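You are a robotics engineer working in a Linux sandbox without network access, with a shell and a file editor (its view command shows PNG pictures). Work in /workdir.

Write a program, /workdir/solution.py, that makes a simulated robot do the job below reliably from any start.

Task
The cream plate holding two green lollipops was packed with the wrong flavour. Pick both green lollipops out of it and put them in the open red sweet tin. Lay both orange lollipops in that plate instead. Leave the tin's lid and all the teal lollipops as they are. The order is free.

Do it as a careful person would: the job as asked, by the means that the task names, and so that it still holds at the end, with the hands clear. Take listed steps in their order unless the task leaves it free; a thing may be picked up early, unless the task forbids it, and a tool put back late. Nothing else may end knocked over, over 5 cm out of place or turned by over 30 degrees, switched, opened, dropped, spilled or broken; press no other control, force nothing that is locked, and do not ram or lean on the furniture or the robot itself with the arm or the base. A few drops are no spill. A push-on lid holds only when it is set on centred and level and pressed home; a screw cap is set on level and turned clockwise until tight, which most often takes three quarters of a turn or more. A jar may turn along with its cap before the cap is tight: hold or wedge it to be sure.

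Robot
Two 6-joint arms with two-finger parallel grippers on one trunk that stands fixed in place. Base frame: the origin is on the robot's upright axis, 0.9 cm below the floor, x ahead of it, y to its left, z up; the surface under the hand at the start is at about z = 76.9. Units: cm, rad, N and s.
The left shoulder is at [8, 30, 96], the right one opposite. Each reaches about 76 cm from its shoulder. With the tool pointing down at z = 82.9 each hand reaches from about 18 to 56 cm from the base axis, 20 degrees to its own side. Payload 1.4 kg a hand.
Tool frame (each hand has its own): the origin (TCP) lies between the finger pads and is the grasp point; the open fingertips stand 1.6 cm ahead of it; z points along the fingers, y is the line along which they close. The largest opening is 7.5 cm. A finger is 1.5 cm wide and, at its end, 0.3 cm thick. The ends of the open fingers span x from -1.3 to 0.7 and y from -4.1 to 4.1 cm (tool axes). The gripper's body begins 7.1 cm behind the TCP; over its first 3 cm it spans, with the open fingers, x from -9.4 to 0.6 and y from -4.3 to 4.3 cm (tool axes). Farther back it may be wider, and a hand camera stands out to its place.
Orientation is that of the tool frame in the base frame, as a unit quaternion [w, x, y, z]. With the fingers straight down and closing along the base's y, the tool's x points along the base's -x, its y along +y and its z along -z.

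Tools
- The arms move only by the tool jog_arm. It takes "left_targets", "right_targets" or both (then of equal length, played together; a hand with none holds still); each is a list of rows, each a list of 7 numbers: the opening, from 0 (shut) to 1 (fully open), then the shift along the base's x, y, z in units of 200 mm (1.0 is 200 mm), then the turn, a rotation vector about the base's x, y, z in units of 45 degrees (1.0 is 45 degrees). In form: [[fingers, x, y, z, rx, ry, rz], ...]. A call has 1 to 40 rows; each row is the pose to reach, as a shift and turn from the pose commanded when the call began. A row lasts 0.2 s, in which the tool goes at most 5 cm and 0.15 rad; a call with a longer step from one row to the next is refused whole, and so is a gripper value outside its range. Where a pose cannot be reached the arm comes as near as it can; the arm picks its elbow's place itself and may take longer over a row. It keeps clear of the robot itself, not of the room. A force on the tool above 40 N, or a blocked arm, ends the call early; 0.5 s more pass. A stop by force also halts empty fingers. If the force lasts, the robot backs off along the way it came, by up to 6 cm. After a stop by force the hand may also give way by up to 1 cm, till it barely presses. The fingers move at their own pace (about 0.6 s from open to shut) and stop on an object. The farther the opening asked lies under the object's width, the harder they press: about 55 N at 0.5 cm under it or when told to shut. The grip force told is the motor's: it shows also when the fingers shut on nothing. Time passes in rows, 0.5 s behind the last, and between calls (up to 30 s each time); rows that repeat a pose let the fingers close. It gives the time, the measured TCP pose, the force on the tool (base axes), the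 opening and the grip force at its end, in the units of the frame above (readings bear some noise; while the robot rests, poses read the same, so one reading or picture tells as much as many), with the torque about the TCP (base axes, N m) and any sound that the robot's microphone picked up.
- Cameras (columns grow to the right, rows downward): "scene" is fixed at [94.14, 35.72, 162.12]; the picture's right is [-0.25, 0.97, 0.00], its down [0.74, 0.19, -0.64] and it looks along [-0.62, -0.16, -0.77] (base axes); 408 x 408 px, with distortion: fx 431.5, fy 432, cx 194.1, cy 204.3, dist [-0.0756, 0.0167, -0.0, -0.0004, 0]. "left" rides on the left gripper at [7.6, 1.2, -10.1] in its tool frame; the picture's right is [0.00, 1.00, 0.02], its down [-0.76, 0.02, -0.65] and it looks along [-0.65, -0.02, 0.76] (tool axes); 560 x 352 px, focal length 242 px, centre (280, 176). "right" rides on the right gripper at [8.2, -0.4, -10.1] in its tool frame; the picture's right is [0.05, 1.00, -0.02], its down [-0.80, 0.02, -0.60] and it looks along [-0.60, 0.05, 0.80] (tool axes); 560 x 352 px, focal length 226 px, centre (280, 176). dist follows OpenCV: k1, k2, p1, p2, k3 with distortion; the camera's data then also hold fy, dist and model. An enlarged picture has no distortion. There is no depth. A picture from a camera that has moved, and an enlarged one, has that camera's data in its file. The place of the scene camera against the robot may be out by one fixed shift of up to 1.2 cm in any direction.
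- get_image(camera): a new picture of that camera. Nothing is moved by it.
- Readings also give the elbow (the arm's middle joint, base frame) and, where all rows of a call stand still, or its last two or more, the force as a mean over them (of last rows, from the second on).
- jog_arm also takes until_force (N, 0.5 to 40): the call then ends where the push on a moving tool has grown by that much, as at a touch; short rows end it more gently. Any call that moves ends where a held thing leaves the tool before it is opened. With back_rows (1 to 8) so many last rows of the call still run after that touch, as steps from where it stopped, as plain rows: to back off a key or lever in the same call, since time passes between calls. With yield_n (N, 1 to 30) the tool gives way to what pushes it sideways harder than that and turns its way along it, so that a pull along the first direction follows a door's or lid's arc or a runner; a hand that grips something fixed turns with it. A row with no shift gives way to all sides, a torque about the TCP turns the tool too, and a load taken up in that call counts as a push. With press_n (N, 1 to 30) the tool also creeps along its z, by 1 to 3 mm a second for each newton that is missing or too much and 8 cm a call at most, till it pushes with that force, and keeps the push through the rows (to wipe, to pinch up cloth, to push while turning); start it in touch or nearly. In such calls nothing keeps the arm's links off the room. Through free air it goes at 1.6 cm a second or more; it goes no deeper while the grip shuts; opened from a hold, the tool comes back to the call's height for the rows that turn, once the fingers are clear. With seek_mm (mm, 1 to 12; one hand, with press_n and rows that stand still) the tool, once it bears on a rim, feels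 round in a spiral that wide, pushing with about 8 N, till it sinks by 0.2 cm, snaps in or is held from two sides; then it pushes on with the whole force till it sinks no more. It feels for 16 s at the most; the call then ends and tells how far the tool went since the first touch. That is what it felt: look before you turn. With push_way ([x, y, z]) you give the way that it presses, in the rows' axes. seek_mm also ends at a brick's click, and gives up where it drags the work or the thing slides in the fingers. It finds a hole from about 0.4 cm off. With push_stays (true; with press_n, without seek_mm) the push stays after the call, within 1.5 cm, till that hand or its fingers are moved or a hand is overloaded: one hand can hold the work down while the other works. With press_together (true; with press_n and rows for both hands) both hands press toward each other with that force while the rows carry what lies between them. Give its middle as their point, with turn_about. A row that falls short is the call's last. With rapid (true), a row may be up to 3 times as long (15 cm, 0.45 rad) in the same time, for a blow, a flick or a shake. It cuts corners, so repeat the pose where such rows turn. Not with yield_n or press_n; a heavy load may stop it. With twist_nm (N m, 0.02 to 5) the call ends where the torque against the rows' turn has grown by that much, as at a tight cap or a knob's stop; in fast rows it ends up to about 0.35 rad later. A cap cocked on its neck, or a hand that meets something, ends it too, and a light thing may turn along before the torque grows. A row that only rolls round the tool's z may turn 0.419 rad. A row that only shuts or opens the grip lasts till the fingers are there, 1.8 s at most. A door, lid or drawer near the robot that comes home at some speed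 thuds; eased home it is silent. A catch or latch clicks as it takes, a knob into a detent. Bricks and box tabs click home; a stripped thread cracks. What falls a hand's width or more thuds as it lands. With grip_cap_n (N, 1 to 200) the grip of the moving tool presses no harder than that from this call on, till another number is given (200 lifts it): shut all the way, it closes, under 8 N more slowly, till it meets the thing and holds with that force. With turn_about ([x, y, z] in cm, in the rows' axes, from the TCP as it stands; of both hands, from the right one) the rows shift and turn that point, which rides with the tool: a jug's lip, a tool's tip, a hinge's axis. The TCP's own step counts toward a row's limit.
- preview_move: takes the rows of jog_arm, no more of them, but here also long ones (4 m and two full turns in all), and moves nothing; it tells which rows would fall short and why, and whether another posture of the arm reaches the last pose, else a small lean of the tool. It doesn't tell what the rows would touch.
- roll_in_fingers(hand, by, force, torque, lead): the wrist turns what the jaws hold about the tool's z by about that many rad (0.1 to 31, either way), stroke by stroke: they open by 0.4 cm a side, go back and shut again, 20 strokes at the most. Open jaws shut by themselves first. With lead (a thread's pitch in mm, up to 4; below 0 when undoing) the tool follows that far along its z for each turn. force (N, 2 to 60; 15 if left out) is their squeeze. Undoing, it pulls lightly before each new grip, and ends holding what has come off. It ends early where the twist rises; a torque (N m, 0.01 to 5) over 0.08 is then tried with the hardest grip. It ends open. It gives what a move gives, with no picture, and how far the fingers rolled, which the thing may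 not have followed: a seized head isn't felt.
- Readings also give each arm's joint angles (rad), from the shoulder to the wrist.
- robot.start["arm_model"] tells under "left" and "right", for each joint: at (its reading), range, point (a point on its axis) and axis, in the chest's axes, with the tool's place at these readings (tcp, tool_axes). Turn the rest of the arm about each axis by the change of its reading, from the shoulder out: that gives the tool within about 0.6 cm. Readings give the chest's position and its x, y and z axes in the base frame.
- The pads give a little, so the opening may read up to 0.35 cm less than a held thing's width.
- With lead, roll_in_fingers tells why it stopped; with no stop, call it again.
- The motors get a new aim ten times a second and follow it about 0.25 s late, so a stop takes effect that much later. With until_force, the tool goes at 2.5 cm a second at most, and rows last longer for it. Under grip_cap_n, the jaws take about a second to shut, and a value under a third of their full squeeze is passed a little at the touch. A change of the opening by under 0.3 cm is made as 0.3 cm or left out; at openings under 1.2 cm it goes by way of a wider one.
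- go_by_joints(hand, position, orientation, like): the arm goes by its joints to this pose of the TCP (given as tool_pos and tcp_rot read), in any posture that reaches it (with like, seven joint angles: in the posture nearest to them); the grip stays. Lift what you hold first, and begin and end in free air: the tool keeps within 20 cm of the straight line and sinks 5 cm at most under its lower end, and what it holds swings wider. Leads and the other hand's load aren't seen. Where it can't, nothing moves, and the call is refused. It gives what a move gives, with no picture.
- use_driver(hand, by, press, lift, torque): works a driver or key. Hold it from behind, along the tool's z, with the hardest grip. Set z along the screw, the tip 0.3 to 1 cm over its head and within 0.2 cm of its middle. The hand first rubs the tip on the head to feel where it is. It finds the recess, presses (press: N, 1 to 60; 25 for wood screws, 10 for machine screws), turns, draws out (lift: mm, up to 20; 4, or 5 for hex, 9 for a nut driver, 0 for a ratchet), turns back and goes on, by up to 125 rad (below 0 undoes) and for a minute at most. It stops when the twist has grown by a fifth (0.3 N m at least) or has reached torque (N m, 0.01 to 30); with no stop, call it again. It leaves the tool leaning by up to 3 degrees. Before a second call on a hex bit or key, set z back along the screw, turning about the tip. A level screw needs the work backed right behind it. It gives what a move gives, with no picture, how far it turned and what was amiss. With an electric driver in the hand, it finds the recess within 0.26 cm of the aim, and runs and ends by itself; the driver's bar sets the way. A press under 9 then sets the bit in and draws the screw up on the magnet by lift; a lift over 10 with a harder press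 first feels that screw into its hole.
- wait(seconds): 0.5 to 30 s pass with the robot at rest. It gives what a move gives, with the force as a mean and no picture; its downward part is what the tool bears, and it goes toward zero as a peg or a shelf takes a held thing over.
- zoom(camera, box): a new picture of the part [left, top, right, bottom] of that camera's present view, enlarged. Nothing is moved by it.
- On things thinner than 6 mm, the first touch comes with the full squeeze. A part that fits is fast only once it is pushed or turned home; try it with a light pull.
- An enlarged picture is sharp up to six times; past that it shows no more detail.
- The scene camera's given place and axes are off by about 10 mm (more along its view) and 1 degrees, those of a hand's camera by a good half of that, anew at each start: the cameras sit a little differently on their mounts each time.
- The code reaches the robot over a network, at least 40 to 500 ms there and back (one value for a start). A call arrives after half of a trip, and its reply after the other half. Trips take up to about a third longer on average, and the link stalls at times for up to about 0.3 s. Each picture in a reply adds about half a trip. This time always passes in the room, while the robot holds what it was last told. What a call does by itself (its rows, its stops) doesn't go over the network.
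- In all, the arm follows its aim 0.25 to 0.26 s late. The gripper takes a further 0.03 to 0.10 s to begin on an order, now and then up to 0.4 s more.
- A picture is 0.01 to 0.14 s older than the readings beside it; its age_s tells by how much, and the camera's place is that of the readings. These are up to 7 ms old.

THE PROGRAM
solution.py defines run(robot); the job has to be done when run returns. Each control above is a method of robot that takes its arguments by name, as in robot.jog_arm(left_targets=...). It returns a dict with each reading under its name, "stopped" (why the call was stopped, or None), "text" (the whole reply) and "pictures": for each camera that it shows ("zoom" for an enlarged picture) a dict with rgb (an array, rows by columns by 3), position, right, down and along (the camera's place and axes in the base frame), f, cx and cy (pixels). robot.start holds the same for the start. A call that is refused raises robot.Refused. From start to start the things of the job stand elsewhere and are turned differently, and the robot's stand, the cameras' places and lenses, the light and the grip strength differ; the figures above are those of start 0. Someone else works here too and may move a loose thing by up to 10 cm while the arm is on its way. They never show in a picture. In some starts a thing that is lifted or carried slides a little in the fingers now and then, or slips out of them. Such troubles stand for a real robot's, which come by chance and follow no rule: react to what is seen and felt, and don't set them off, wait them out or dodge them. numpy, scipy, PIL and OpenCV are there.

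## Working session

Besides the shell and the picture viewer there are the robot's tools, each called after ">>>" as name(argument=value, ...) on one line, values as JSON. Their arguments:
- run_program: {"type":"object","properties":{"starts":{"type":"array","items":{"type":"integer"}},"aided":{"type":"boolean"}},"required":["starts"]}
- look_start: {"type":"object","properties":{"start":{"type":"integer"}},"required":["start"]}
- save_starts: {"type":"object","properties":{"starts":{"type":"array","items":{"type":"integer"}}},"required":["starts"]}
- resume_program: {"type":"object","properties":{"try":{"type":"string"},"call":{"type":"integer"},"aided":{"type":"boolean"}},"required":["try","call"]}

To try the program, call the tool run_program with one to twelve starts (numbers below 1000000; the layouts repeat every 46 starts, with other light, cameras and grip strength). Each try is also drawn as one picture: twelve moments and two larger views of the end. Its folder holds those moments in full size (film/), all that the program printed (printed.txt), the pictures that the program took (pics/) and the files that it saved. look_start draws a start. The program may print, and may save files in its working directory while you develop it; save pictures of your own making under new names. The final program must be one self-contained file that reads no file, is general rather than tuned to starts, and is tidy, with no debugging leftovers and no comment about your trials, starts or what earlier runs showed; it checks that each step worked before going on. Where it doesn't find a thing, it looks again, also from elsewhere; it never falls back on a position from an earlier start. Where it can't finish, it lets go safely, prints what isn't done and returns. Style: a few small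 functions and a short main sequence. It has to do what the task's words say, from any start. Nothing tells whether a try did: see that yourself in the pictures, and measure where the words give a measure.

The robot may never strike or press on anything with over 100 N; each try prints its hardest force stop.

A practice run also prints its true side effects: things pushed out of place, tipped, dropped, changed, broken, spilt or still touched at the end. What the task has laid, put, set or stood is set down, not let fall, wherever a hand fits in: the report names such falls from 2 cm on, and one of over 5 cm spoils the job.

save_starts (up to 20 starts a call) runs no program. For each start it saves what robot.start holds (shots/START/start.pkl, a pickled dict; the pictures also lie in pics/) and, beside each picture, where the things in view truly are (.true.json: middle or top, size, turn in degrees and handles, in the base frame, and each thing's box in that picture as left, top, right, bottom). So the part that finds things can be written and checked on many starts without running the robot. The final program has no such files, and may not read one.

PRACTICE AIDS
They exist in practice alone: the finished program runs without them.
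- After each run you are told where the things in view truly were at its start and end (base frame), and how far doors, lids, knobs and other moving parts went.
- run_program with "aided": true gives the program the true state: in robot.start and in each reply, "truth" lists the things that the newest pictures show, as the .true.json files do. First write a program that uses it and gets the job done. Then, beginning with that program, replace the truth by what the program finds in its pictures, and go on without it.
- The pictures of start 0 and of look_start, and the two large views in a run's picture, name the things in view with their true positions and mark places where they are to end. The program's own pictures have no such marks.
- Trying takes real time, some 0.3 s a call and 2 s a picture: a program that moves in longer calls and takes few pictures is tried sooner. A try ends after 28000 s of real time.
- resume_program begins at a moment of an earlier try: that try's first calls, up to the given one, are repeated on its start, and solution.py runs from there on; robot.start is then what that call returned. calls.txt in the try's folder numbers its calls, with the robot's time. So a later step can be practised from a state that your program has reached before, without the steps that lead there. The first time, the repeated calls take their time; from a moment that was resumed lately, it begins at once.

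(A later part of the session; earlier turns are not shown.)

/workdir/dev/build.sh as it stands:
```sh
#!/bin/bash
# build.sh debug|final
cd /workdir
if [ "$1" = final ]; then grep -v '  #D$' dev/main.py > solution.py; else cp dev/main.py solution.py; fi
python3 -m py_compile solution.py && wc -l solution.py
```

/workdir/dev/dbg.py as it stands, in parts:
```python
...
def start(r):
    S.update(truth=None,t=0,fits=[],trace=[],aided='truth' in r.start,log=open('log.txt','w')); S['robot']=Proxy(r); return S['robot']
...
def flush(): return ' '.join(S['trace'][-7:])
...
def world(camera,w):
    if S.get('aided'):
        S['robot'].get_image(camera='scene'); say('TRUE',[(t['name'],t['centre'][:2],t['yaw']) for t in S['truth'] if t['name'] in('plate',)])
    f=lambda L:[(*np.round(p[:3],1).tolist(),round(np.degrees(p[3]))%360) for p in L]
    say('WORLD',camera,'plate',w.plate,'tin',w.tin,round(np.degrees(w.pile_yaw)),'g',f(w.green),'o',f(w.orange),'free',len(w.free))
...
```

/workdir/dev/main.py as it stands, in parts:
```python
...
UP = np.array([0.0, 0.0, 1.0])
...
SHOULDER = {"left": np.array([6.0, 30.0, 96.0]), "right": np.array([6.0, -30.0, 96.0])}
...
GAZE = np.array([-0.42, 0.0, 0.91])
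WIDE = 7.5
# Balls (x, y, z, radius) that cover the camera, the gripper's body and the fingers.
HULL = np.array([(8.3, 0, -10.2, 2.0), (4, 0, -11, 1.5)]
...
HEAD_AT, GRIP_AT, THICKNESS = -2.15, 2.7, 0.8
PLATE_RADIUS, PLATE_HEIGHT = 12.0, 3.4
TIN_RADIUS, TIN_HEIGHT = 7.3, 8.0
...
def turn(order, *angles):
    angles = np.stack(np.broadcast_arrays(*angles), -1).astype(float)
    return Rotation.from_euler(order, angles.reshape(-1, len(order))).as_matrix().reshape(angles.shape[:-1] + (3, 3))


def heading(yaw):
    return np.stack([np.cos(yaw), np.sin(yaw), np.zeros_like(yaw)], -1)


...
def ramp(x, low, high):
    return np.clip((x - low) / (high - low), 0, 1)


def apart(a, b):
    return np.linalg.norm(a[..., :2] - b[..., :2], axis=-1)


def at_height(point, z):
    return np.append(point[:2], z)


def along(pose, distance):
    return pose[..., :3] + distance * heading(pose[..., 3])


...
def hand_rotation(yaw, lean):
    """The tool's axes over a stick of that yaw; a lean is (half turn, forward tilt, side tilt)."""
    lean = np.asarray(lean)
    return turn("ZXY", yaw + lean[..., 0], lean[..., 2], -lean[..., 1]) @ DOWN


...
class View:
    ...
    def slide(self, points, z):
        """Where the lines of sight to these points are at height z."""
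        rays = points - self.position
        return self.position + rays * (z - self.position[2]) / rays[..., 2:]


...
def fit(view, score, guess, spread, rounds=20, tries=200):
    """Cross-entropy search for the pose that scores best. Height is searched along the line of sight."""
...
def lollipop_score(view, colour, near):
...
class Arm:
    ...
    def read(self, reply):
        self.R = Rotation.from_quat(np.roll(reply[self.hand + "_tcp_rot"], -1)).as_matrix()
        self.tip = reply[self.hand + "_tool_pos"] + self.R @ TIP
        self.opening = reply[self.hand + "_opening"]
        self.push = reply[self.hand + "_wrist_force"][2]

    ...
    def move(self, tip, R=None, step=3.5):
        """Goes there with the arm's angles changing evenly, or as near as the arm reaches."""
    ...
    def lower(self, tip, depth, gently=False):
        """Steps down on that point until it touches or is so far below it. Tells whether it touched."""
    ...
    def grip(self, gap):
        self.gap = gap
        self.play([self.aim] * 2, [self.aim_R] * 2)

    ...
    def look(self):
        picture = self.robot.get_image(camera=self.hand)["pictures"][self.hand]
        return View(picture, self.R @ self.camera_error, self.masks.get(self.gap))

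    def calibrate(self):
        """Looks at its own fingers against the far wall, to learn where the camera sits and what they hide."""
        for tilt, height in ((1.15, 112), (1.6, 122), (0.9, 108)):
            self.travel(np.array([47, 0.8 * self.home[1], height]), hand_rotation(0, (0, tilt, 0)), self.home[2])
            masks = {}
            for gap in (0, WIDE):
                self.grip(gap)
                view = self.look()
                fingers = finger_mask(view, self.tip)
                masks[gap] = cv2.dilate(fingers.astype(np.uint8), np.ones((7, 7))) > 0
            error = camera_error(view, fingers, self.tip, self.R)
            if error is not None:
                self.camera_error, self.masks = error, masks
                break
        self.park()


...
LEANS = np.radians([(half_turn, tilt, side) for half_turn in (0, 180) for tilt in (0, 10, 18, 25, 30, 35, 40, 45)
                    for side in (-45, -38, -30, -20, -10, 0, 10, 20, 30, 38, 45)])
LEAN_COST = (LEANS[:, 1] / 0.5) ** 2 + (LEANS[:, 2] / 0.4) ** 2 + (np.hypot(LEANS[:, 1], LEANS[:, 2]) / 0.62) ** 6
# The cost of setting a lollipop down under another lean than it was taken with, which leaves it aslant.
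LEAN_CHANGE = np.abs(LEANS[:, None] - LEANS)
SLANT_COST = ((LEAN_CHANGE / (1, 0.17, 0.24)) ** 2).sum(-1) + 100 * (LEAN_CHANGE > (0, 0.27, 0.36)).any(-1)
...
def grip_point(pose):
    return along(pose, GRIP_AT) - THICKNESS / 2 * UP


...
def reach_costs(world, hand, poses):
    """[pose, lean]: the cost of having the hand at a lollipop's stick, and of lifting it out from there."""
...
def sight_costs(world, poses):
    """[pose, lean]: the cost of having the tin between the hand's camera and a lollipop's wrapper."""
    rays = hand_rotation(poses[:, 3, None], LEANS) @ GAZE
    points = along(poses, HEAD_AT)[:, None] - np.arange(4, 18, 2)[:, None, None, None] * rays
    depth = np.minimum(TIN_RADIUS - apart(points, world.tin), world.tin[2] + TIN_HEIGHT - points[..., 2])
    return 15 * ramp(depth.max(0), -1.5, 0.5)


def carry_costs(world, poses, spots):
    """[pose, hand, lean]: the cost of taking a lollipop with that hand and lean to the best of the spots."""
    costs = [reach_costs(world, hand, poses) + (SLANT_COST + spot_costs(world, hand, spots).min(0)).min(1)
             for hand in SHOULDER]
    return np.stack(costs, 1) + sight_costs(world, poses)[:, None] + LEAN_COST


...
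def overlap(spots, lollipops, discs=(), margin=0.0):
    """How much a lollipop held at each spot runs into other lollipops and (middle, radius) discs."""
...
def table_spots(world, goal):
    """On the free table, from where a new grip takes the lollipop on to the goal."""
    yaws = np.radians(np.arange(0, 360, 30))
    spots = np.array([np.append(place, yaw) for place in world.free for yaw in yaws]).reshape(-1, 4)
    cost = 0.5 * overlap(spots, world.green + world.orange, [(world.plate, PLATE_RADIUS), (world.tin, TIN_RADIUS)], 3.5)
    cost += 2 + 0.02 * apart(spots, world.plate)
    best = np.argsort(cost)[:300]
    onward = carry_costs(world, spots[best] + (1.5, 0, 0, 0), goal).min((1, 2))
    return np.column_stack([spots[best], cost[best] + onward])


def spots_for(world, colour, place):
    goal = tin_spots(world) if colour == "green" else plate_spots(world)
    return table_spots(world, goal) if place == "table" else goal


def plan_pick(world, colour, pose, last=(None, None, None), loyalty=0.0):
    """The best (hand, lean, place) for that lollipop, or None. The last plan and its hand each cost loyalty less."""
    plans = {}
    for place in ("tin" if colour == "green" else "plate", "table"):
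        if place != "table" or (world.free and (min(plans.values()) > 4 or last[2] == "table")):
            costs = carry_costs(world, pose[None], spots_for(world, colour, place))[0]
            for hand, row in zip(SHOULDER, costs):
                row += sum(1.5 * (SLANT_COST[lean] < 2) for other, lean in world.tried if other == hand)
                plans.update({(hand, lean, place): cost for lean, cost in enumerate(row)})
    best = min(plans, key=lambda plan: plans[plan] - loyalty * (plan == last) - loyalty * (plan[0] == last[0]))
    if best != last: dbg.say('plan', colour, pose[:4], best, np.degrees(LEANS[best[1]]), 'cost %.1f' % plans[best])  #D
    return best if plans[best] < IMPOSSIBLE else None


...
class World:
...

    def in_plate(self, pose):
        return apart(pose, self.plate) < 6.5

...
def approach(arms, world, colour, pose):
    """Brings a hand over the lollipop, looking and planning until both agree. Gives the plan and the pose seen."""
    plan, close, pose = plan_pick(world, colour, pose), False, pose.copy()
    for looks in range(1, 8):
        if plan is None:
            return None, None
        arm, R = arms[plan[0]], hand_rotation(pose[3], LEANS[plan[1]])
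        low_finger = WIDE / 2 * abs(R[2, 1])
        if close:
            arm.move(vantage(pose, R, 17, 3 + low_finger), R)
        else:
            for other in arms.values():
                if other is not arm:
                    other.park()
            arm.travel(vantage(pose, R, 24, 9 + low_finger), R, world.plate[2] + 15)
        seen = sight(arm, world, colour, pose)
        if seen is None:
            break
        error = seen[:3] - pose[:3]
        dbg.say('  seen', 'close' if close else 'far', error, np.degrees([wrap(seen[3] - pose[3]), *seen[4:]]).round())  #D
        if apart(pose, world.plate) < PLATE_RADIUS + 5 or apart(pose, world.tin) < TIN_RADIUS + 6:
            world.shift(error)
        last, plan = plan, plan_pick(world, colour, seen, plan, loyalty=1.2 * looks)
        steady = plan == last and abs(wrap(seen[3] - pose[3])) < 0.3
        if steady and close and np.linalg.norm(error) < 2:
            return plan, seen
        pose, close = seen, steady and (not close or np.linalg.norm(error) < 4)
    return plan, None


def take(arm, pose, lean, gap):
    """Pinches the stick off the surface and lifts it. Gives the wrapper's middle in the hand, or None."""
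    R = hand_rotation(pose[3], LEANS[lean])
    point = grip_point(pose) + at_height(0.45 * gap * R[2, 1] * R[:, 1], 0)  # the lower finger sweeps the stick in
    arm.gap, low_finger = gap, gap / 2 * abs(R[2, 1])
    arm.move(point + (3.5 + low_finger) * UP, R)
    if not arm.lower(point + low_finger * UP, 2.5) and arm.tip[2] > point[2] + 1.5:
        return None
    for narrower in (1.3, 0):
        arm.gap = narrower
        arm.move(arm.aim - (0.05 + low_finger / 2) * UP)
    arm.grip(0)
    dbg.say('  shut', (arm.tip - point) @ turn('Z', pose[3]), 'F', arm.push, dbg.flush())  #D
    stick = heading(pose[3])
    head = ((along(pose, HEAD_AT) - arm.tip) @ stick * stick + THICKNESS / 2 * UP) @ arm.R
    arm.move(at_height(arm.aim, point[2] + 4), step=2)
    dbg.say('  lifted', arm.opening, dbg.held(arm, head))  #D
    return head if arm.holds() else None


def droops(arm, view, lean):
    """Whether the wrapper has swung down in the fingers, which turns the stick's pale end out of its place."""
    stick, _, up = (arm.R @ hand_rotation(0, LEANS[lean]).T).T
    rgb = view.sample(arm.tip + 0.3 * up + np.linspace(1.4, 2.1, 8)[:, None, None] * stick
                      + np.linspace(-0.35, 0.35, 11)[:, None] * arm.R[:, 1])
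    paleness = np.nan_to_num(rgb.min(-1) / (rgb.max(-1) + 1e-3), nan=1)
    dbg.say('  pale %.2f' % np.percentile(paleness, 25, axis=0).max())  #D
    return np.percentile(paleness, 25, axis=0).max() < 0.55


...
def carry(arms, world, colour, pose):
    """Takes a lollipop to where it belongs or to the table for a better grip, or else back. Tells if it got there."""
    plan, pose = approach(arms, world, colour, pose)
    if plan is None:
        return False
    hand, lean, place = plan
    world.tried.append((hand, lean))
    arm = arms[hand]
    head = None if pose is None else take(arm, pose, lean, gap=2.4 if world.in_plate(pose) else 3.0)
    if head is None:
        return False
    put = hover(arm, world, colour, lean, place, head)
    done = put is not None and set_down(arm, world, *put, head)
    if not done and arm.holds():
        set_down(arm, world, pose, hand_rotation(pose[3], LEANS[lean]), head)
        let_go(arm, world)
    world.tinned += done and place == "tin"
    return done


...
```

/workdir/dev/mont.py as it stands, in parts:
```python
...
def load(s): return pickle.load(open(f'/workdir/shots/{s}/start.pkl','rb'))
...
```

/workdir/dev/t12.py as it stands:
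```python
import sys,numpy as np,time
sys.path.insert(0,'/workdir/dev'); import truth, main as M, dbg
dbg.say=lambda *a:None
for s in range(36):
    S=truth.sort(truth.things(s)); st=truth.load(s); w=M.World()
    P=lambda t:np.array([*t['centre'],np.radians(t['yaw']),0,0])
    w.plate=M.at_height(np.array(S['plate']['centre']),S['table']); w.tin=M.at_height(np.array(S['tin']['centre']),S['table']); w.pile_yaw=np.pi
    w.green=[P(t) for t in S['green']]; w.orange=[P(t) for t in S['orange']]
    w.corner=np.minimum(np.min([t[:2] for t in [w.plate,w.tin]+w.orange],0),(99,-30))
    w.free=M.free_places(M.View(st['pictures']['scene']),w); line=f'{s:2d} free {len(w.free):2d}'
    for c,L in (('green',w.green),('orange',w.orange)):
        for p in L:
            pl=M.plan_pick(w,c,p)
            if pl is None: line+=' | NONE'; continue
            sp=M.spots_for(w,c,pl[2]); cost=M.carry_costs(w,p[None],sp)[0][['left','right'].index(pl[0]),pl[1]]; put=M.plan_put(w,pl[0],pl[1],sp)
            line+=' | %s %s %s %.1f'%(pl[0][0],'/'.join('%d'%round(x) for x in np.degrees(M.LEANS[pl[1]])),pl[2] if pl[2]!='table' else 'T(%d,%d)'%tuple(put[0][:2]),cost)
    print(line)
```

```bash
cd /workdir && cat > dev/exp1.py <<'E'
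import numpy as np, json
from scipy.spatial.transform import Rotation
np.set_printoptions(precision=2,suppress=True,linewidth=200)
def run(robot):
    cfg=json.load(open('/workdir/dev/exp.json'))
    hand=min(('left','right'),key=lambda h:robot.start[h+'_tool_pos'][2])
    def st(r):
        R=Rotation.from_quat(np.roll(r[hand+'_tcp_rot'],-1)).as_matrix(); return np.array(r[hand+'_tool_pos'])+R@[.1,0,1.6],R
    tip0,R0=st(robot.start); s=abs(R0[2,1]); gap=robot.start[hand+'_opening']
    def show(tag,r,pic=True):
        tip,R=st(r); line=f"{tag} d {tip-tip0} s {R[2,1]:.2f} op {r[hand+'_opening']} F {r[hand+'_wrist_force']} g {r[hand+'_finger_force']}"
        if pic:
            q=robot.get_image(camera=hand); L=[t for t in q['truth'] if t['name']=='lollipop']
            if L:
                t=min(L,key=lambda t:np.linalg.norm(np.array(t['centre'])-tip)); line+=f" | {t['centre']} {t['yaw']}"
            if cfg.get('zoom'): robot.zoom(camera=hand,box=[220,90,340,190])
        print(line)
    show('start',robot.start)
    for step in cfg['steps']:
        rows=[]; dz=0
        for g,extra in step['rows']:
            dz-=(max(gap,0.3)-max(g,0.3))/2*s*cfg.get('k',1)+extra; gap=g
            rows.append([g/7.5,0,0,dz/20,0,0,0])
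        r=robot.jog_arm(**{hand+'_targets':rows},**step.get('kw',{})); show('gap %.2f'%gap,r)
    r=robot.jog_arm(**{hand+'_targets':[[0,0,0,z/20,0,0,0] for z in (2,4,6,6)]}); show('lift',r)
E
cp dev/exp1.py solution.py
cat > dev/exp.json <<'E'
{"zoom":1,"steps":[{"rows":[[2.0,0.1]]},{"rows":[[1.3,0.1]]},{"rows":[[0.95,0.1]]},{"rows":[[0.6,0.1]]},{"rows":[[0,0.1],[0,0]]}]}
E
```

```text
(no output)
```

>>> resume_program(try="021_start118", call=221, aided=true)

```text
start 118: the program ran to its end; ended at 305 s after 20 calls; force stops 0; side effects: none; picture: runs/022_start118/film.png
truly, at the start (base frame, cm): lollipop middle [55.3, -3.4, 77.1], turned -108.0 degrees; lollipop middle [50.4, -1.8, 77.1], turned -107.0 degrees; lollipop middle [46.1, -27.2, 76.4], turned 119.0 degrees; plate middle [53.3, -1.1, 77.7], turned 162.0 degrees; lollipop middle [71.9, -24.0, 76.4], turned -88.0 degrees; sweet tin middle [56.5, 21.3, 80.0], turned -93.0 degrees; lollipop middle [56.7, 22.6, 80.0], turned 137.0 degrees; lollipop middle [56.7, 19.8, 79.2], turned -138.0 degrees; lollipop middle [56.4, 22.0, 78.4], turned 157.0 degrees
truly, at the end (base frame, cm): lollipop middle [55.6, 20.8, 81.6], turned -159.0 degrees; lollipop middle [55.8, 21.3, 80.8], turned -178.0 degrees; lollipop middle [51.6, -4.2, 77.2], turned -75.0 degrees; plate middle [53.7, -1.8, 77.7], turned 163.0 degrees; lollipop middle [74.5, -23.5, 76.4], turned -71.0 degrees; lollipop middle [99.8, -12.0, 77.7], turned 93.0 degrees; part-filled clear bag middle [102.5, -11.2, 78.3]; plate middle [104.8, -10.8, 77.8], turned -93.0 degrees; lollipop middle [106.6, -10.3, 77.0], turned 118.0 degrees; lollipop middle [107.2, -8.1, 77.5], turned 138.0 degrees; gift pack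 with a toy ring middle [111.8, -35.6, 78.0], turned -133.0 degrees; sweet tin middle [56.5, 21.3, 80.0], turned -93.0 degrees; lollipop middle [56.9, 22.6, 80.0], turned 139.0 degrees; lollipop gift pack middle [68.3, -69.4, 82.0], turned 167.0 degrees; lollipop middle [56.9, 19.8, 79.2], turned -138.0 degrees; lollipop gift pack middle [69.1, -69.3, 86.0], turned -173.0 degrees
start d [0. 0. 0.] s -0.64 op 3.04 F [-2.6, 1.3, 6.4] g 0.6 | [71.9, -24.0, 76.4] -88.0
gap 2.00 d [ 0.24  0.02 -0.28] s -0.64 op 2.03 F [-2.1, 0.2, 4.4] g 0.0 | [72.1, -24.0, 76.4] -84.0
gap 1.30 d [ 0.21  0.07 -0.55] s -0.64 op 1.33 F [-8.6, 0.5, 6.4] g 0.1 | [72.3, -23.9, 76.4] -81.0
gap 0.95 d [ 0.37  0.08 -0.67] s -0.65 op 0.86 F [-8.0, -0.3, 6.9] g 0.2 | [72.5, -23.9, 76.4] -78.0
gap 0.60 d [ 0.61  0.19 -0.77] s -0.66 op 0.52 F [-6.8, 0.4, 5.8] g 0.2 | [72.8, -23.9, 76.4] -73.0
gap 0.00 d [ 0.8   0.19 -1.04] s -0.66 op 0.0 F [-2.9, 0.8, 5.2] g 39.4 | [74.6, -23.4, 76.4] -68.0
lift d [-0.72  0.04  1.1 ] s -0.61 op 0.0 F [4.6, 1.3, -1.3] g 39.6 | [74.5, -23.5, 76.4] -71.0
```

```bash
cd /workdir && ls runs/022_start118/pics | grep png | tr '\n' ' '; python3 - <<'E'
import glob,cv2,numpy as np
fs=sorted(glob.glob('/workdir/runs/022_start118/pics/*zoom.png'))[-7:]
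ims=[cv2.resize(cv2.imread(f),(400,333)) for f in fs]
while len(ims)%4: ims.append(ims[0]*0)
cv2.imwrite('/workdir/dev/m.png',np.vstack([np.hstack(ims[i:i+4]) for i in range(0,len(ims),4)]))
E
```

```text
257_right.png 258_zoom.png 260_right.png 261_zoom.png 264_right.png 265_zoom.png 267_right.png 268_zoom.png 270_right.png 271_zoom.png 273_right.png 274_zoom.png 276_right.png 277_zoom.png 
```

View /workdir/dev/m.png

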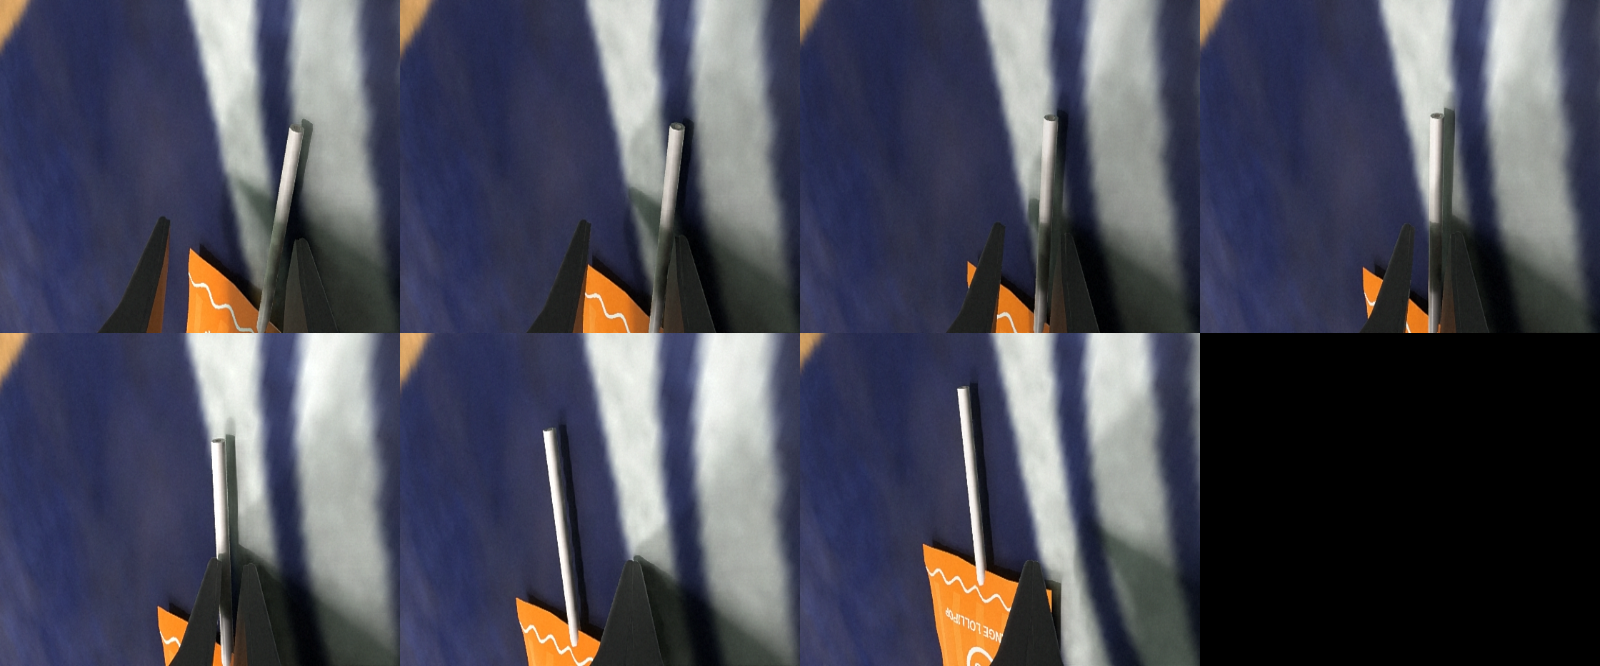

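```bash
cd /workdir && awk '$2>141 && $2<153' runs/021_start124/calls.txt | tr '\n' ';'; echo; awk '$2>144 && $2<154' runs/018_start70/calls.txt | tr '\n' ';'; echo; cut -c1-190 runs/021_start124/log.txt | grep "plan\|shut\|lifted" | head -24
```

```text
83 141.9 s jog_arm;84 142.9 s jog_arm;85 143.9 s jog_arm;86 144.8 s jog_arm;87 145.8 s jog_arm;88 147.2 s jog_arm;89 148.7 s jog_arm;90 149.8 s jog_arm;91 151.3 s jog_arm;92 151.6 s get_image;
127 144.3 s jog_arm;128 145.2 s jog_arm;129 146.0 s jog_arm;130 146.9 s jog_arm;131 147.7 s jog_arm;132 149.0 s jog_arm;133 149.9 s jog_arm;134 150.9 s jog_arm;135 152.2 s jog_arm;136 152.3 s get_image;137 153.8 s jog_arm;
   32 plan green [55.99 -0.92 77.04  1.74] ('left', 96, 'tin') [180.   0.  30.] cost 5.0
   45 plan green [55.94 -4.41 79.18  1.69] ('right', 95, 'tin') [180.   0.  20.] cost 7.9
   62 plan green [57.19 -1.26 78.87  1.68] ('left', 96, 'tin') [180.   0.  30.] cost 5.8
   79 plan green [56.03 -4.13 79.58  1.7 ] ('left', 97, 'tin') [180.   0.  38.] cost 10.6
  107   shut [-0.35 -0.53 -0.55] F 5.0 0.5/0.0/1.1 0.2/0.1/1.3 0.1/0.4/1.6 -0.2/0.6/3.7 -0.2/0.7/2.5 -0.3/0.8/3.9 -0.4/0.9/4.7
  108   lifted 0.0 | true-head [-0.04  0.43 -4.74] yaw 97.0 tilt 0 on plate [-2.34 -1.43  0.9 ]
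  117 plan green [61.72 -4.61 79.19  1.73] ('right', 96, 'tin') [180.   0.  30.] cost 7.5
  150   shut [ 0.14 -0.38  0.1 ] F 3.6 2.6/0.0/0.8 1.6/0.1/3.5 1.1/0.1/1.9 0.6/0.1/1.7 0.3/0.1/1.5 0.1/0.3/2.4 0.1/0.4/4.9
  151   lifted 0.0 | true-head [-1.06 -0.62 -4.2 ] yaw 97.0 tilt 6 on plate [ 2.86 -1.73  1.  ]
  162 plan green [57.34 -2.14 78.69  1.7 ] ('left', 96, 'tin') [180.   0.  30.] cost 6.6
  174 plan green [56.71 -4.61 79.28  1.67] ('right', 94, 'table') [180.   0.  10.] cost 7.3
  190 plan green [58.55 -1.97 78.23  1.64] ('right', 25, 'table') [  0.  18. -20.] cost 8.0
  220   shut [-0.03 -0.24 -0.29] F 3.8 2.4/0.1/1.2 1.4/0.0/2.6 1.0/0.0/1.9 0.3/0.1/1.4 -0.0/0.1/1.7 -0.3/0.0/3.3 -0.5/0.0/5.6
  222   lifted 0.17 | true-head [ 0.11 -0.78 -1.49] yaw 98.0 tilt 4 on plate [-2.1  -1.83  3.9 ]
  251 plan green [61.78 -2.3  78.98  1.69] ('right', 96, 'tin') [180.   0.  30.] cost 7.6
  266 plan green [62.74 -1.71 79.09  1.63] ('left', 139, 'table') [180.  30.  20.] cost 8.7
  283 plan green [62.34 -5.04 78.75  1.63] ('right', 96, 'tin') [180.   0.  30.] cost 7.5
  317   shut [ 0.26 -0.5   0.05] F 3.6 2.0/0.0/1.0 1.5/0.4/1.9 0.4/0.1/0.4 0.3/0.2/0.5 0.1/0.2/2.8 0.1/0.4/3.1 0.0/0.5/5.1
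  319   lifted 0.0 | true-head [-1.88 -0.54 -4.26] yaw 99.0 tilt 1 on plate [ 1.94 -1.82  0.9 ]
  330 plan green [ 46.66 -16.79  78.71   1.61] ('left', 117, 'tin') [180.  18.  20.] cost 3.2
  341 plan green [ 44.79 -19.41  78.96   1.55] ('left', 128, 'tin') [180.  25.  20.] cost 4.3
  366   shut [-0.4  -0.24  0.01] F 5.3 0.7/0.3/-0.7 1.1/0.2/0.8 0.8/0.2/-0.1 0.0/0.0/1.9 -0.0/0.0/1.4 -0.1/0.1/2.5 -0.1/0.1/6.1
  367   lifted 0.0 | true-head [ 4.88 -3.22 -4.2 ] yaw 94.0 tilt 0
  375 plan green [61.61 -2.48 78.81  1.74] ('right', 96, 'tin') [180.   0.  30.] cost 9.2
```

>>> resume_program(try="021_start124", call=87, aided=true)

```text
start 124: the program ran to its end; ended at 159 s after 20 calls; force stops 0; side effects: none; picture: runs/023_start124/film.png
truly, at the start (base frame, cm): lollipop middle [55.9, -2.7, 77.5], turned 98.0 degrees; tin top [50.1, 17.6, 76.8], turned -86.0 degrees; lollipop middle [61.2, -2.9, 77.3], turned 94.0 degrees; lollipop middle [52.5, -32.3, 76.8], turned 23.0 degrees; plate middle [58.7, -3.7, 78.1], turned 9.0 degrees; lollipop middle [64.9, -27.4, 76.8], turned -105.0 degrees; lollipop middle [50.2, 18.9, 80.4], turned 144.0 degrees; sweet tin middle [50.1, 17.6, 80.4], turned -86.0 degrees; lollipop middle [50.5, 16.1, 79.6], turned -131.0 degrees; lollipop middle [49.8, 18.3, 78.8], turned 164.0 degrees; lollipop middle [50.0, 16.7, 78.0], turned -151.0 degrees; lollipop middle [49.8, 17.6, 77.2], turned -176.0 degrees
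truly, at the end (base frame, cm): lollipop middle [56.2, -2.9, 77.3], turned 97.0 degrees; tin top [50.1, 17.6, 76.8], turned -86.0 degrees; lollipop middle [61.2, -3.3, 77.4], turned 97.0 degrees; lollipop middle [52.5, -32.3, 76.8], turned 23.0 degrees; plate middle [58.7, -3.6, 78.1], turned 9.0 degrees; lollipop middle [64.9, -27.4, 76.8], turned -105.0 degrees; lollipop middle [50.5, 16.1, 79.6], turned -131.0 degrees; lollipop middle [50.2, 18.9, 80.4], turned 144.0 degrees; lollipop middle [50.0, 16.7, 78.0], turned -151.0 degrees; lollipop middle [49.8, 18.3, 78.8], turned 164.0 degrees; lollipop middle [49.8, 17.6, 77.2], turned -176.0 degrees; sweet tin middle [50.1, 17.6, 80.4], turned -86.0 degrees; lid middle [74.5, 27.8, 78.6], turned -42.0 degrees; lollipop middle [100.5, 2.7, 78.0], turned 101.0 degrees; part-filled clear bag middle [103.1, 3.8, 78.6]; plate middle [105.4, 4.5, 78.1], turned -86.0 degrees
start d [0. 0. 0.] s 0.53 op 2.39 F [5.9, 3.1, 4.5] g 0.1 | [61.4, -3.0, 77.4] 99.0
gap 2.00 d [ 0.08 -0.   -0.09] s 0.53 op 1.97 F [-6.6, -3.0, 4.3] g 0.0 | [61.4, -3.0, 77.4] 99.0
gap 1.30 d [ 0.01 -0.04 -0.28] s 0.53 op 1.27 F [-1.3, -1.4, 4.3] g 0.1 | [61.4, -3.0, 77.4] 98.0
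gap 0.95 d [-0.01  0.02 -0.38] s 0.53 op 0.95 F [-7.5, -4.8, 3.7] g 0.0 | [61.5, -3.0, 77.4] 98.0
gap 0.60 d [ 0.18  0.07 -0.42] s 0.54 op 0.67 F [-3.9, -1.7, 4.0] g 0.1 | [61.5, -3.0, 77.4] 97.0
gap 0.00 d [ 0.18  0.01 -0.62] s 0.54 op 0.0 F [-3.5, -2.4, 4.8] g 41.5 | [61.5, -3.0, 77.4] 96.0
lift d [-1.04 -0.67  1.23] s 0.48 op 0.0 F [-0.8, 1.0, -2.4] g 42.0 | [61.2, -3.3, 77.4] 97.0
```

>>> resume_program(try="018_start70", call=131, aided=true)

```text
start 70: the program ran to its end; ended at 158 s after 20 calls; force stops 0; side effects: none; picture: runs/024_start70/film.png
truly, at the start (base frame, cm): lollipop middle [44.5, 12.1, 77.7], turned 106.0 degrees; tin top [49.1, 36.2, 77.1], turned -83.0 degrees; lollipop middle [49.2, 14.2, 77.8], turned 115.0 degrees; lollipop middle [42.6, -10.9, 77.1], turned -140.0 degrees; plate middle [47.5, 11.8, 78.4], turned 25.0 degrees; lollipop middle [57.4, -14.5, 77.1], turned -73.0 degrees; sweet tin middle [49.1, 36.2, 80.7], turned -83.0 degrees; lollipop middle [49.1, 37.6, 80.7], turned 147.0 degrees; lollipop middle [49.6, 34.8, 79.9], turned -128.0 degrees; lollipop middle [48.8, 36.9, 79.1], turned 167.0 degrees; lollipop middle [49.1, 35.3, 78.3], turned -148.0 degrees; lollipop gift pack middle [45.8, -56.4, 82.7], turned -2.0 degrees; lollipop gift pack middle [45.9, -57.1, 90.7], turned 3.0 degrees; lollipop gift pack middle [45.9, -56.8, 86.7], turned -172.0 degrees; lollipop gift pack middle [45.8, -56.3, 78.7], turned -172.0 degrees; lid middle [65.7, 45.4, 78.9], turned -83.0 degrees
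truly, at the end (base frame, cm): lollipop middle [48.6, 36.5, 82.3], turned -179.0 degrees; tin top [49.1, 36.2, 77.1], turned -83.0 degrees; lollipop middle [48.6, 36.3, 81.5], turned -179.0 degrees; lollipop middle [42.6, -10.9, 77.1], turned -140.0 degrees; plate middle [48.6, 12.3, 78.4], turned 22.0 degrees; lollipop middle [58.7, -14.1, 77.1], turned -68.0 degrees; sweet tin middle [49.1, 36.2, 80.7], turned -83.0 degrees; lollipop middle [49.1, 37.5, 80.7], turned 147.0 degrees; lollipop middle [49.6, 34.8, 79.9], turned -128.0 degrees; lollipop middle [48.8, 36.9, 79.1], turned 167.0 degrees; lollipop middle [49.1, 35.3, 78.3], turned -148.0 degrees; lollipop gift pack middle [73.5, -52.4, 78.7], turned -173.0 degrees; lollipop gift pack middle [45.8, -56.4, 82.7], turned -2.0 degrees; lollipop gift pack middle [45.8, -56.3, 78.7], turned -172.0 degrees; lollipop gift pack middle [45.9, -56.8, 86.7], turned -172.0 degrees
start d [0. 0. 0.] s -0.36 op 3.04 F [1.4, 2.0, 5.0] g 0.4 | [57.5, -14.5, 77.1] -72.0
gap 2.00 d [ 0.06  0.01 -0.05] s -0.36 op 2.05 F [3.6, 2.3, 5.9] g 0.1 | [57.8, -14.4, 77.1] -68.0
gap 1.30 d [ 0.08 -0.01 -0.18] s -0.36 op 1.37 F [-2.0, 0.3, 7.6] g 0.5 | [58.0, -14.3, 77.1] -67.0
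gap 0.95 d [ 0.1  -0.01 -0.2 ] s -0.37 op 0.91 F [2.1, 1.6, 7.3] g 0.5 | [58.3, -14.2, 77.1] -66.0
gap 0.60 d [ 0.25  0.03 -0.2 ] s -0.37 op 0.65 F [-1.5, -0.2, 5.4] g 0.3 | [58.5, -14.2, 77.1] -65.0
gap 0.00 d [ 0.27  0.04 -0.25] s -0.37 op 0.0 F [0.7, 0.9, 5.9] g 38.1 | [58.8, -14.1, 77.1] -64.0
lift d [-0.67 -0.45  2.  ] s -0.32 op 0.0 F [-1.2, 0.2, -2.3] g 38.1 | [58.7, -14.1, 77.1] -68.0
```

```bash
cd /workdir && cat > dev/zs.py <<'E'
import glob,cv2,numpy as np,sys
rows=[]
for d in sys.argv[1:]:
    fs=sorted(glob.glob(f'/workdir/runs/{d}_*/pics/*zoom.png'))[-7:]
    fs=[fs[i] for i in (0,2,4,5) if i<len(fs)]
    rows.append(np.hstack([cv2.resize(cv2.imread(f),(400,333)) for f in fs]))
cv2.imwrite('/workdir/dev/m.png',np.vstack(rows))
E
python3 dev/zs.py 023 024
```

```text
(no output)
```

View /workdir/dev/m.png

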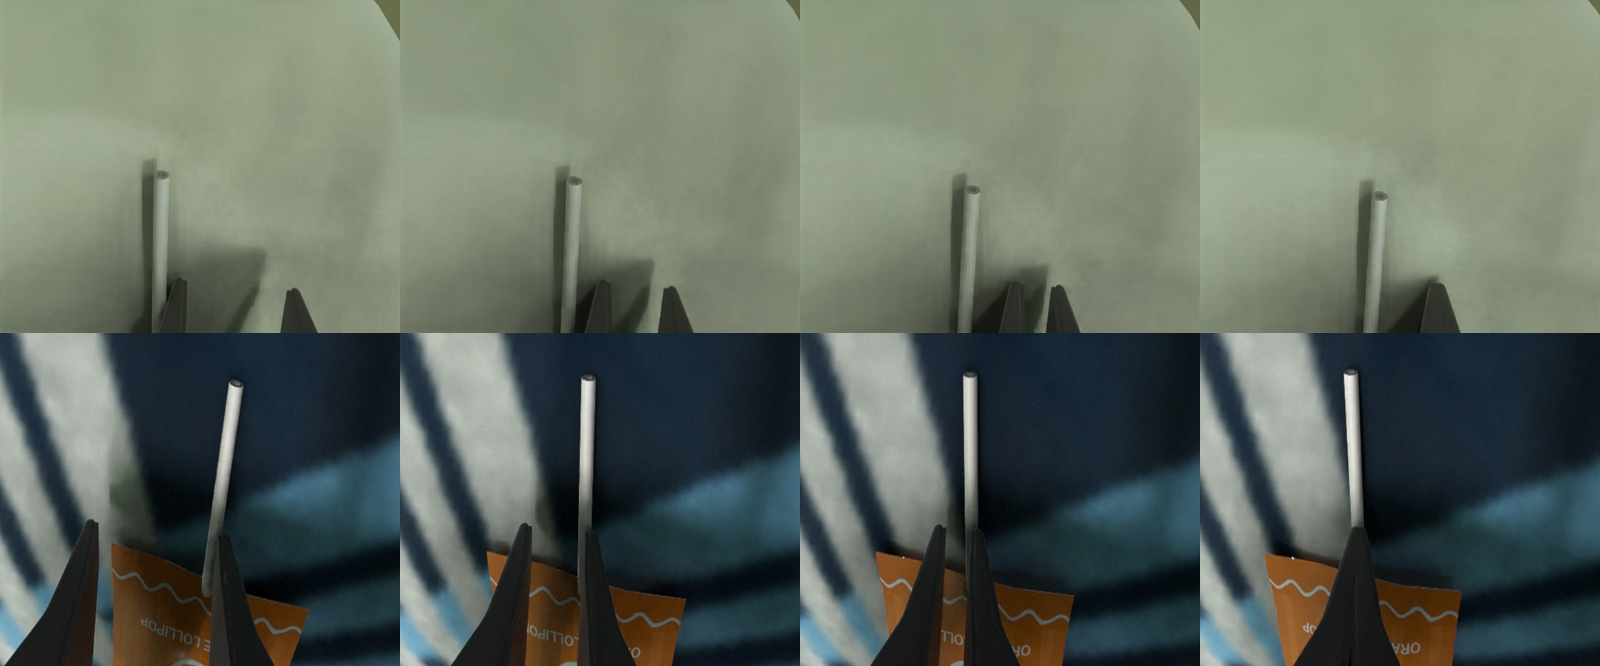

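```bash
cd /workdir && python3 - <<'E'
import glob,cv2,numpy as np
ims=[]
for d in ('022','023','024'):
    f=[x for x in sorted(glob.glob(f'/workdir/runs/{d}_*/pics/*.png')) if 'zoom' not in x][0]; print(f); ims.append(cv2.imread(f))
cv2.imwrite('/workdir/dev/m.png',np.hstack(ims))
E
```

```text
/workdir/runs/022_start118/pics/257_right.png
/workdir/runs/023_start124/pics/111_right.png
/workdir/runs/024_start70/pics/157_right.png
```

View /workdir/dev/m.png

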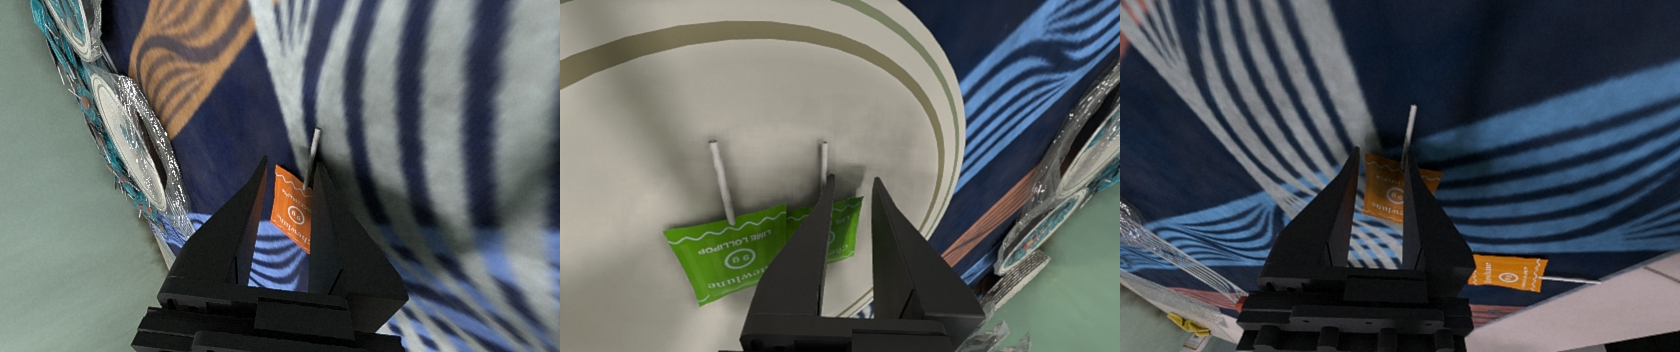

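```bash
cd /workdir && cp dev/main.py dev/main_v5.py && python3 - <<'E'
s=open('dev/main.py').read()
def rep(a,b):
    global s
    assert s.count(a)==1,(a,s.count(a))
    s=s.replace(a,b)
rep('WIDE = 7.5\n','NARROW, AJAR, WIDE = 2.4, 3.6, 7.5\n')
rep('for gap in (0, WIDE):','for gap in (0, NARROW, AJAR, WIDE):')
rep('''# The cost of setting a lollipop down under''','''# Fingers that lean far sideways get the stick by their very ends, and may squeeze it out.
PINCH_COST = LEAN_COST + 12 * ramp(np.abs(LEANS[:, 2]), 0.49, 0.66)
# The cost of setting a lollipop down under''')
rep('sight_costs(world, poses)[:, None] + LEAN_COST','sight_costs(world, poses)[:, None] + PINCH_COST')
rep('''    cost = 0.5 * overlap(spots, world.green + world.orange, [(world.plate, PLATE_RADIUS), (world.tin, TIN_RADIUS)], 3.5)
''','''    cost = 0.5 * overlap(spots, world.green + world.orange, world.vessels(), 3.5)
''')
rep('''    def in_plate(self, pose):
''','''    def vessels(self):
        return [(self.plate, PLATE_RADIUS), (self.tin, TIN_RADIUS)]

    def in_plate(self, pose):
''')
rep('''        if apart(pose, world.plate) < PLATE_RADIUS + 5 or apart(pose, world.tin) < TIN_RADIUS + 6:
''','''        if any(apart(pose, middle) < radius + 5 for middle, radius in world.vessels()):
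''')
rep('''def spots_for(world, colour, place):
''','''def nearer_spot(world, pose):
    """The best spot on the table to slide a lollipop to, so that it can be taken with less lean."""
    spots = pose[:4] + np.pad(7 * heading(np.radians(np.arange(100, 270, 20))), ((0, 0), (0, 1)))
    others = sorted(world.green + world.orange, key=lambda other: apart(other, pose))[1:]
    cost = np.min([reach_costs(world, hand, spots) + PINCH_COST for hand in SHOULDER], (0, 2))
    cost += 7 + 2 * overlap(spots, others, world.vessels(), 1.5)
    return np.append(spots[cost.argmin()], cost.min())


def slide_costs(world, pose):
    """[hand, lean]: the cost of sliding a lollipop nearer with the fingertips on its wrapper."""
    pressed = np.append(along(pose, HEAD_AT - GRIP_AT) + THICKNESS * UP, pose[3])[None]
    costs = np.concatenate([reach_costs(world, hand, pressed) for hand in SHOULDER])
    return costs + sight_costs(world, pose[None]) + 0.2 * LEAN_COST + nearer_spot(world, pose)[4]


def spots_for(world, colour, place):
''')
a=s.index('    plans = {}\n'); b=s.index('    best = min(plans, key')
s=s[:a]+'''    goal = "tin" if colour == "green" else "plate"
    costs = {goal: carry_costs(world, pose[None], spots_for(world, colour, goal))[0]}
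    if world.free and (costs[goal].min() > 4 or last[2] == "table"):
        costs["table"] = carry_costs(world, pose[None], spots_for(world, colour, "table"))[0]
    if apart(pose, world.plate) > PLATE_RADIUS and all(apart(pose, shoulder) > 58 for shoulder in SHOULDER.values()):
        costs["nearer"] = slide_costs(world, pose)
    plans = {}
    for place, rows in costs.items():
        for hand, row in zip(SHOULDER, rows):
            row += sum(1.5 * (SLANT_COST[lean] < 2) for other, lean in world.tried if other == hand)
            plans.update({(hand, lean, place): cost for lean, cost in enumerate(row)})
'''+s[b:]
a=s.index('def take(arm'); b=s.index("    dbg.say('  shut'")
s=s[:a]+'''def straddle(arm, colour, pose, R):
    """Sets the open fingertips down astride the stick, anew while they are seen to be off. Gives the pose, or None."""
    low_finger = arm.gap / 2 * abs(R[2, 1])
    offset = at_height(1.1 * R[2, 1] * R[:, 1], low_finger)  # the lower finger has to sweep the stick in
    for height in (3.5, 2.5, 2.5):
        point = grip_point(pose) + offset
        arm.move(point + height * UP, R)
        if not arm.lower(point, 2.5) and arm.tip[2] > point[2] + 1.5:
            return None
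        view, guess = arm.look(), np.r_[pose[:2], arm.tip[2] - low_finger + THICKNESS / 2, pose[3:]]
        quality, seen = fit(view, lollipop_score(view, colour, pose), guess, (0.7, 0.7, 0.3, 0.1, 0.03, 0.03))
        error = (grip_point(seen) + offset - arm.tip) @ turn("Z", pose[3])
        dbg.fit(view, 'touch', quality, seen); dbg.say('  touch q %.2f' % quality, error, dbg.flush())  #D
        if quality < 0.5:
            break
        pose = seen
        if np.abs(error[:2]).max() < 0.6:
            break
    return pose


def take(arm, colour, pose, lean, gap):
    """Pinches the stick off the surface and lifts it. Gives the wrapper's middle in the hand, or None."""
    arm.gap, R = gap, hand_rotation(pose[3], LEANS[lean])
    pose = straddle(arm, colour, pose, R)
    if pose is None:
        return None
    for narrower in (1.3, 0):
        rise = (arm.gap - narrower) / 2 * abs(R[2, 1])
        arm.gap = narrower
        arm.move(arm.aim - (0.05 + rise) * UP)
    arm.grip(0)
    point = grip_point(pose)
'''+s[b:]
rep('''def droops(arm, view, lean):
''','''def slide(arm, world, pose, lean):
    """Draws a lollipop nearer over the table, with the shut fingertips on its wrapper. Tells whether they touched."""
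    point, way = along(pose, HEAD_AT) + THICKNESS / 2 * UP, (nearer_spot(world, pose)[:3] - pose[:3])
    arm.gap = 0
    arm.move(point + 3 * UP, hand_rotation(pose[3], LEANS[lean]))
    touched = arm.lower(point, 2.5)
    dbg.say('  press', way, dbg.flush())  #D
    if touched:
        arm.move(arm.aim + way, step=0.7)
    dbg.say('  slid', arm.tip - point, arm.push)  #D
    return touched


def droops(arm, view, lean):
''')
rep('''    arm = arms[hand]
    head = None if pose is None else take(arm, pose, lean, gap=2.4 if world.in_plate(pose) else 3.0)
    if head is None:
''','''    arm = arms[hand]
    if pose is None or place == "nearer":
        return pose is not None and slide(arm, world, pose, lean)
    head = take(arm, colour, pose, lean, NARROW if world.in_plate(pose) and abs(LEANS[lean, 2]) < 0.3 else AJAR)
    if head is None:
''')
open('dev/main.py','w').write(s)
E
dev/build.sh debug; sed -i "s/            sp=M.spots_for/            if pl[2]=='nearer': line+=' | SLIDE %s %s'%(pl[0][0],np.degrees(M.LEANS[pl[1]]).round()); continue\n            sp=M.spots_for/" dev/t12.py; python3 dev/t12.py > /tmp/new2.txt; diff /tmp/new.txt /tmp/new2.txt; awk '$2>259 && $2<268' runs/021_start118/calls.txt | tr '\n' ';'
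```

```text
942 solution.py
27c27
< 26 free 41 | l 180/0/-20 tin 1.6 | l 180/10/-10 tin 0.8 | r 0/0/0 plate 0.2 | r 180/0/-38 plate 5.1
---
> 26 free 41 | l 180/0/-20 tin 1.6 | l 180/10/-10 tin 0.8 | r 0/0/0 plate 0.2 | SLIDE r [ 0.  0. 38.]
29c29
< 28 free 38 | l 180/0/10 tin 0.7 | l 180/0/30 tin 4.3 | r 180/25/0 plate 1.4 | r 180/10/-10 plate 1.5
---
> 28 free 38 | l 180/0/10 tin 0.7 | l 180/25/10 tin 5.6 | r 180/25/0 plate 1.4 | r 180/10/-10 plate 1.5
31c31
< 30 free 25 | r 0/25/30 T(46,-12) 10.6 | r 0/25/20 T(46,-12) 7.7 | r 0/18/-10 plate 1.4 | r 0/35/20 plate 5.9
---
> 30 free 25 | r 0/25/30 T(46,-12) 13.0 | r 0/25/20 T(46,-12) 7.7 | r 0/18/-10 plate 1.4 | r 0/35/20 plate 5.9
33c33
< 32 free 19 | l 180/0/30 tin 4.4 | r 180/0/30 tin 7.1 | r 0/10/-10 plate 0.4 | r 0/0/20 plate 0.9
---
> 32 free 19 | l 180/10/20 tin 5.8 | r 0/25/-20 T(46,-17) 8.4 | r 0/10/-10 plate 0.4 | r 0/0/20 plate 0.9
199 260.6 s jog_arm;200 261.8 s jog_arm;201 265.7 s jog_arm;202 267.3 s jog_arm;203 267.5 s get_image;
```

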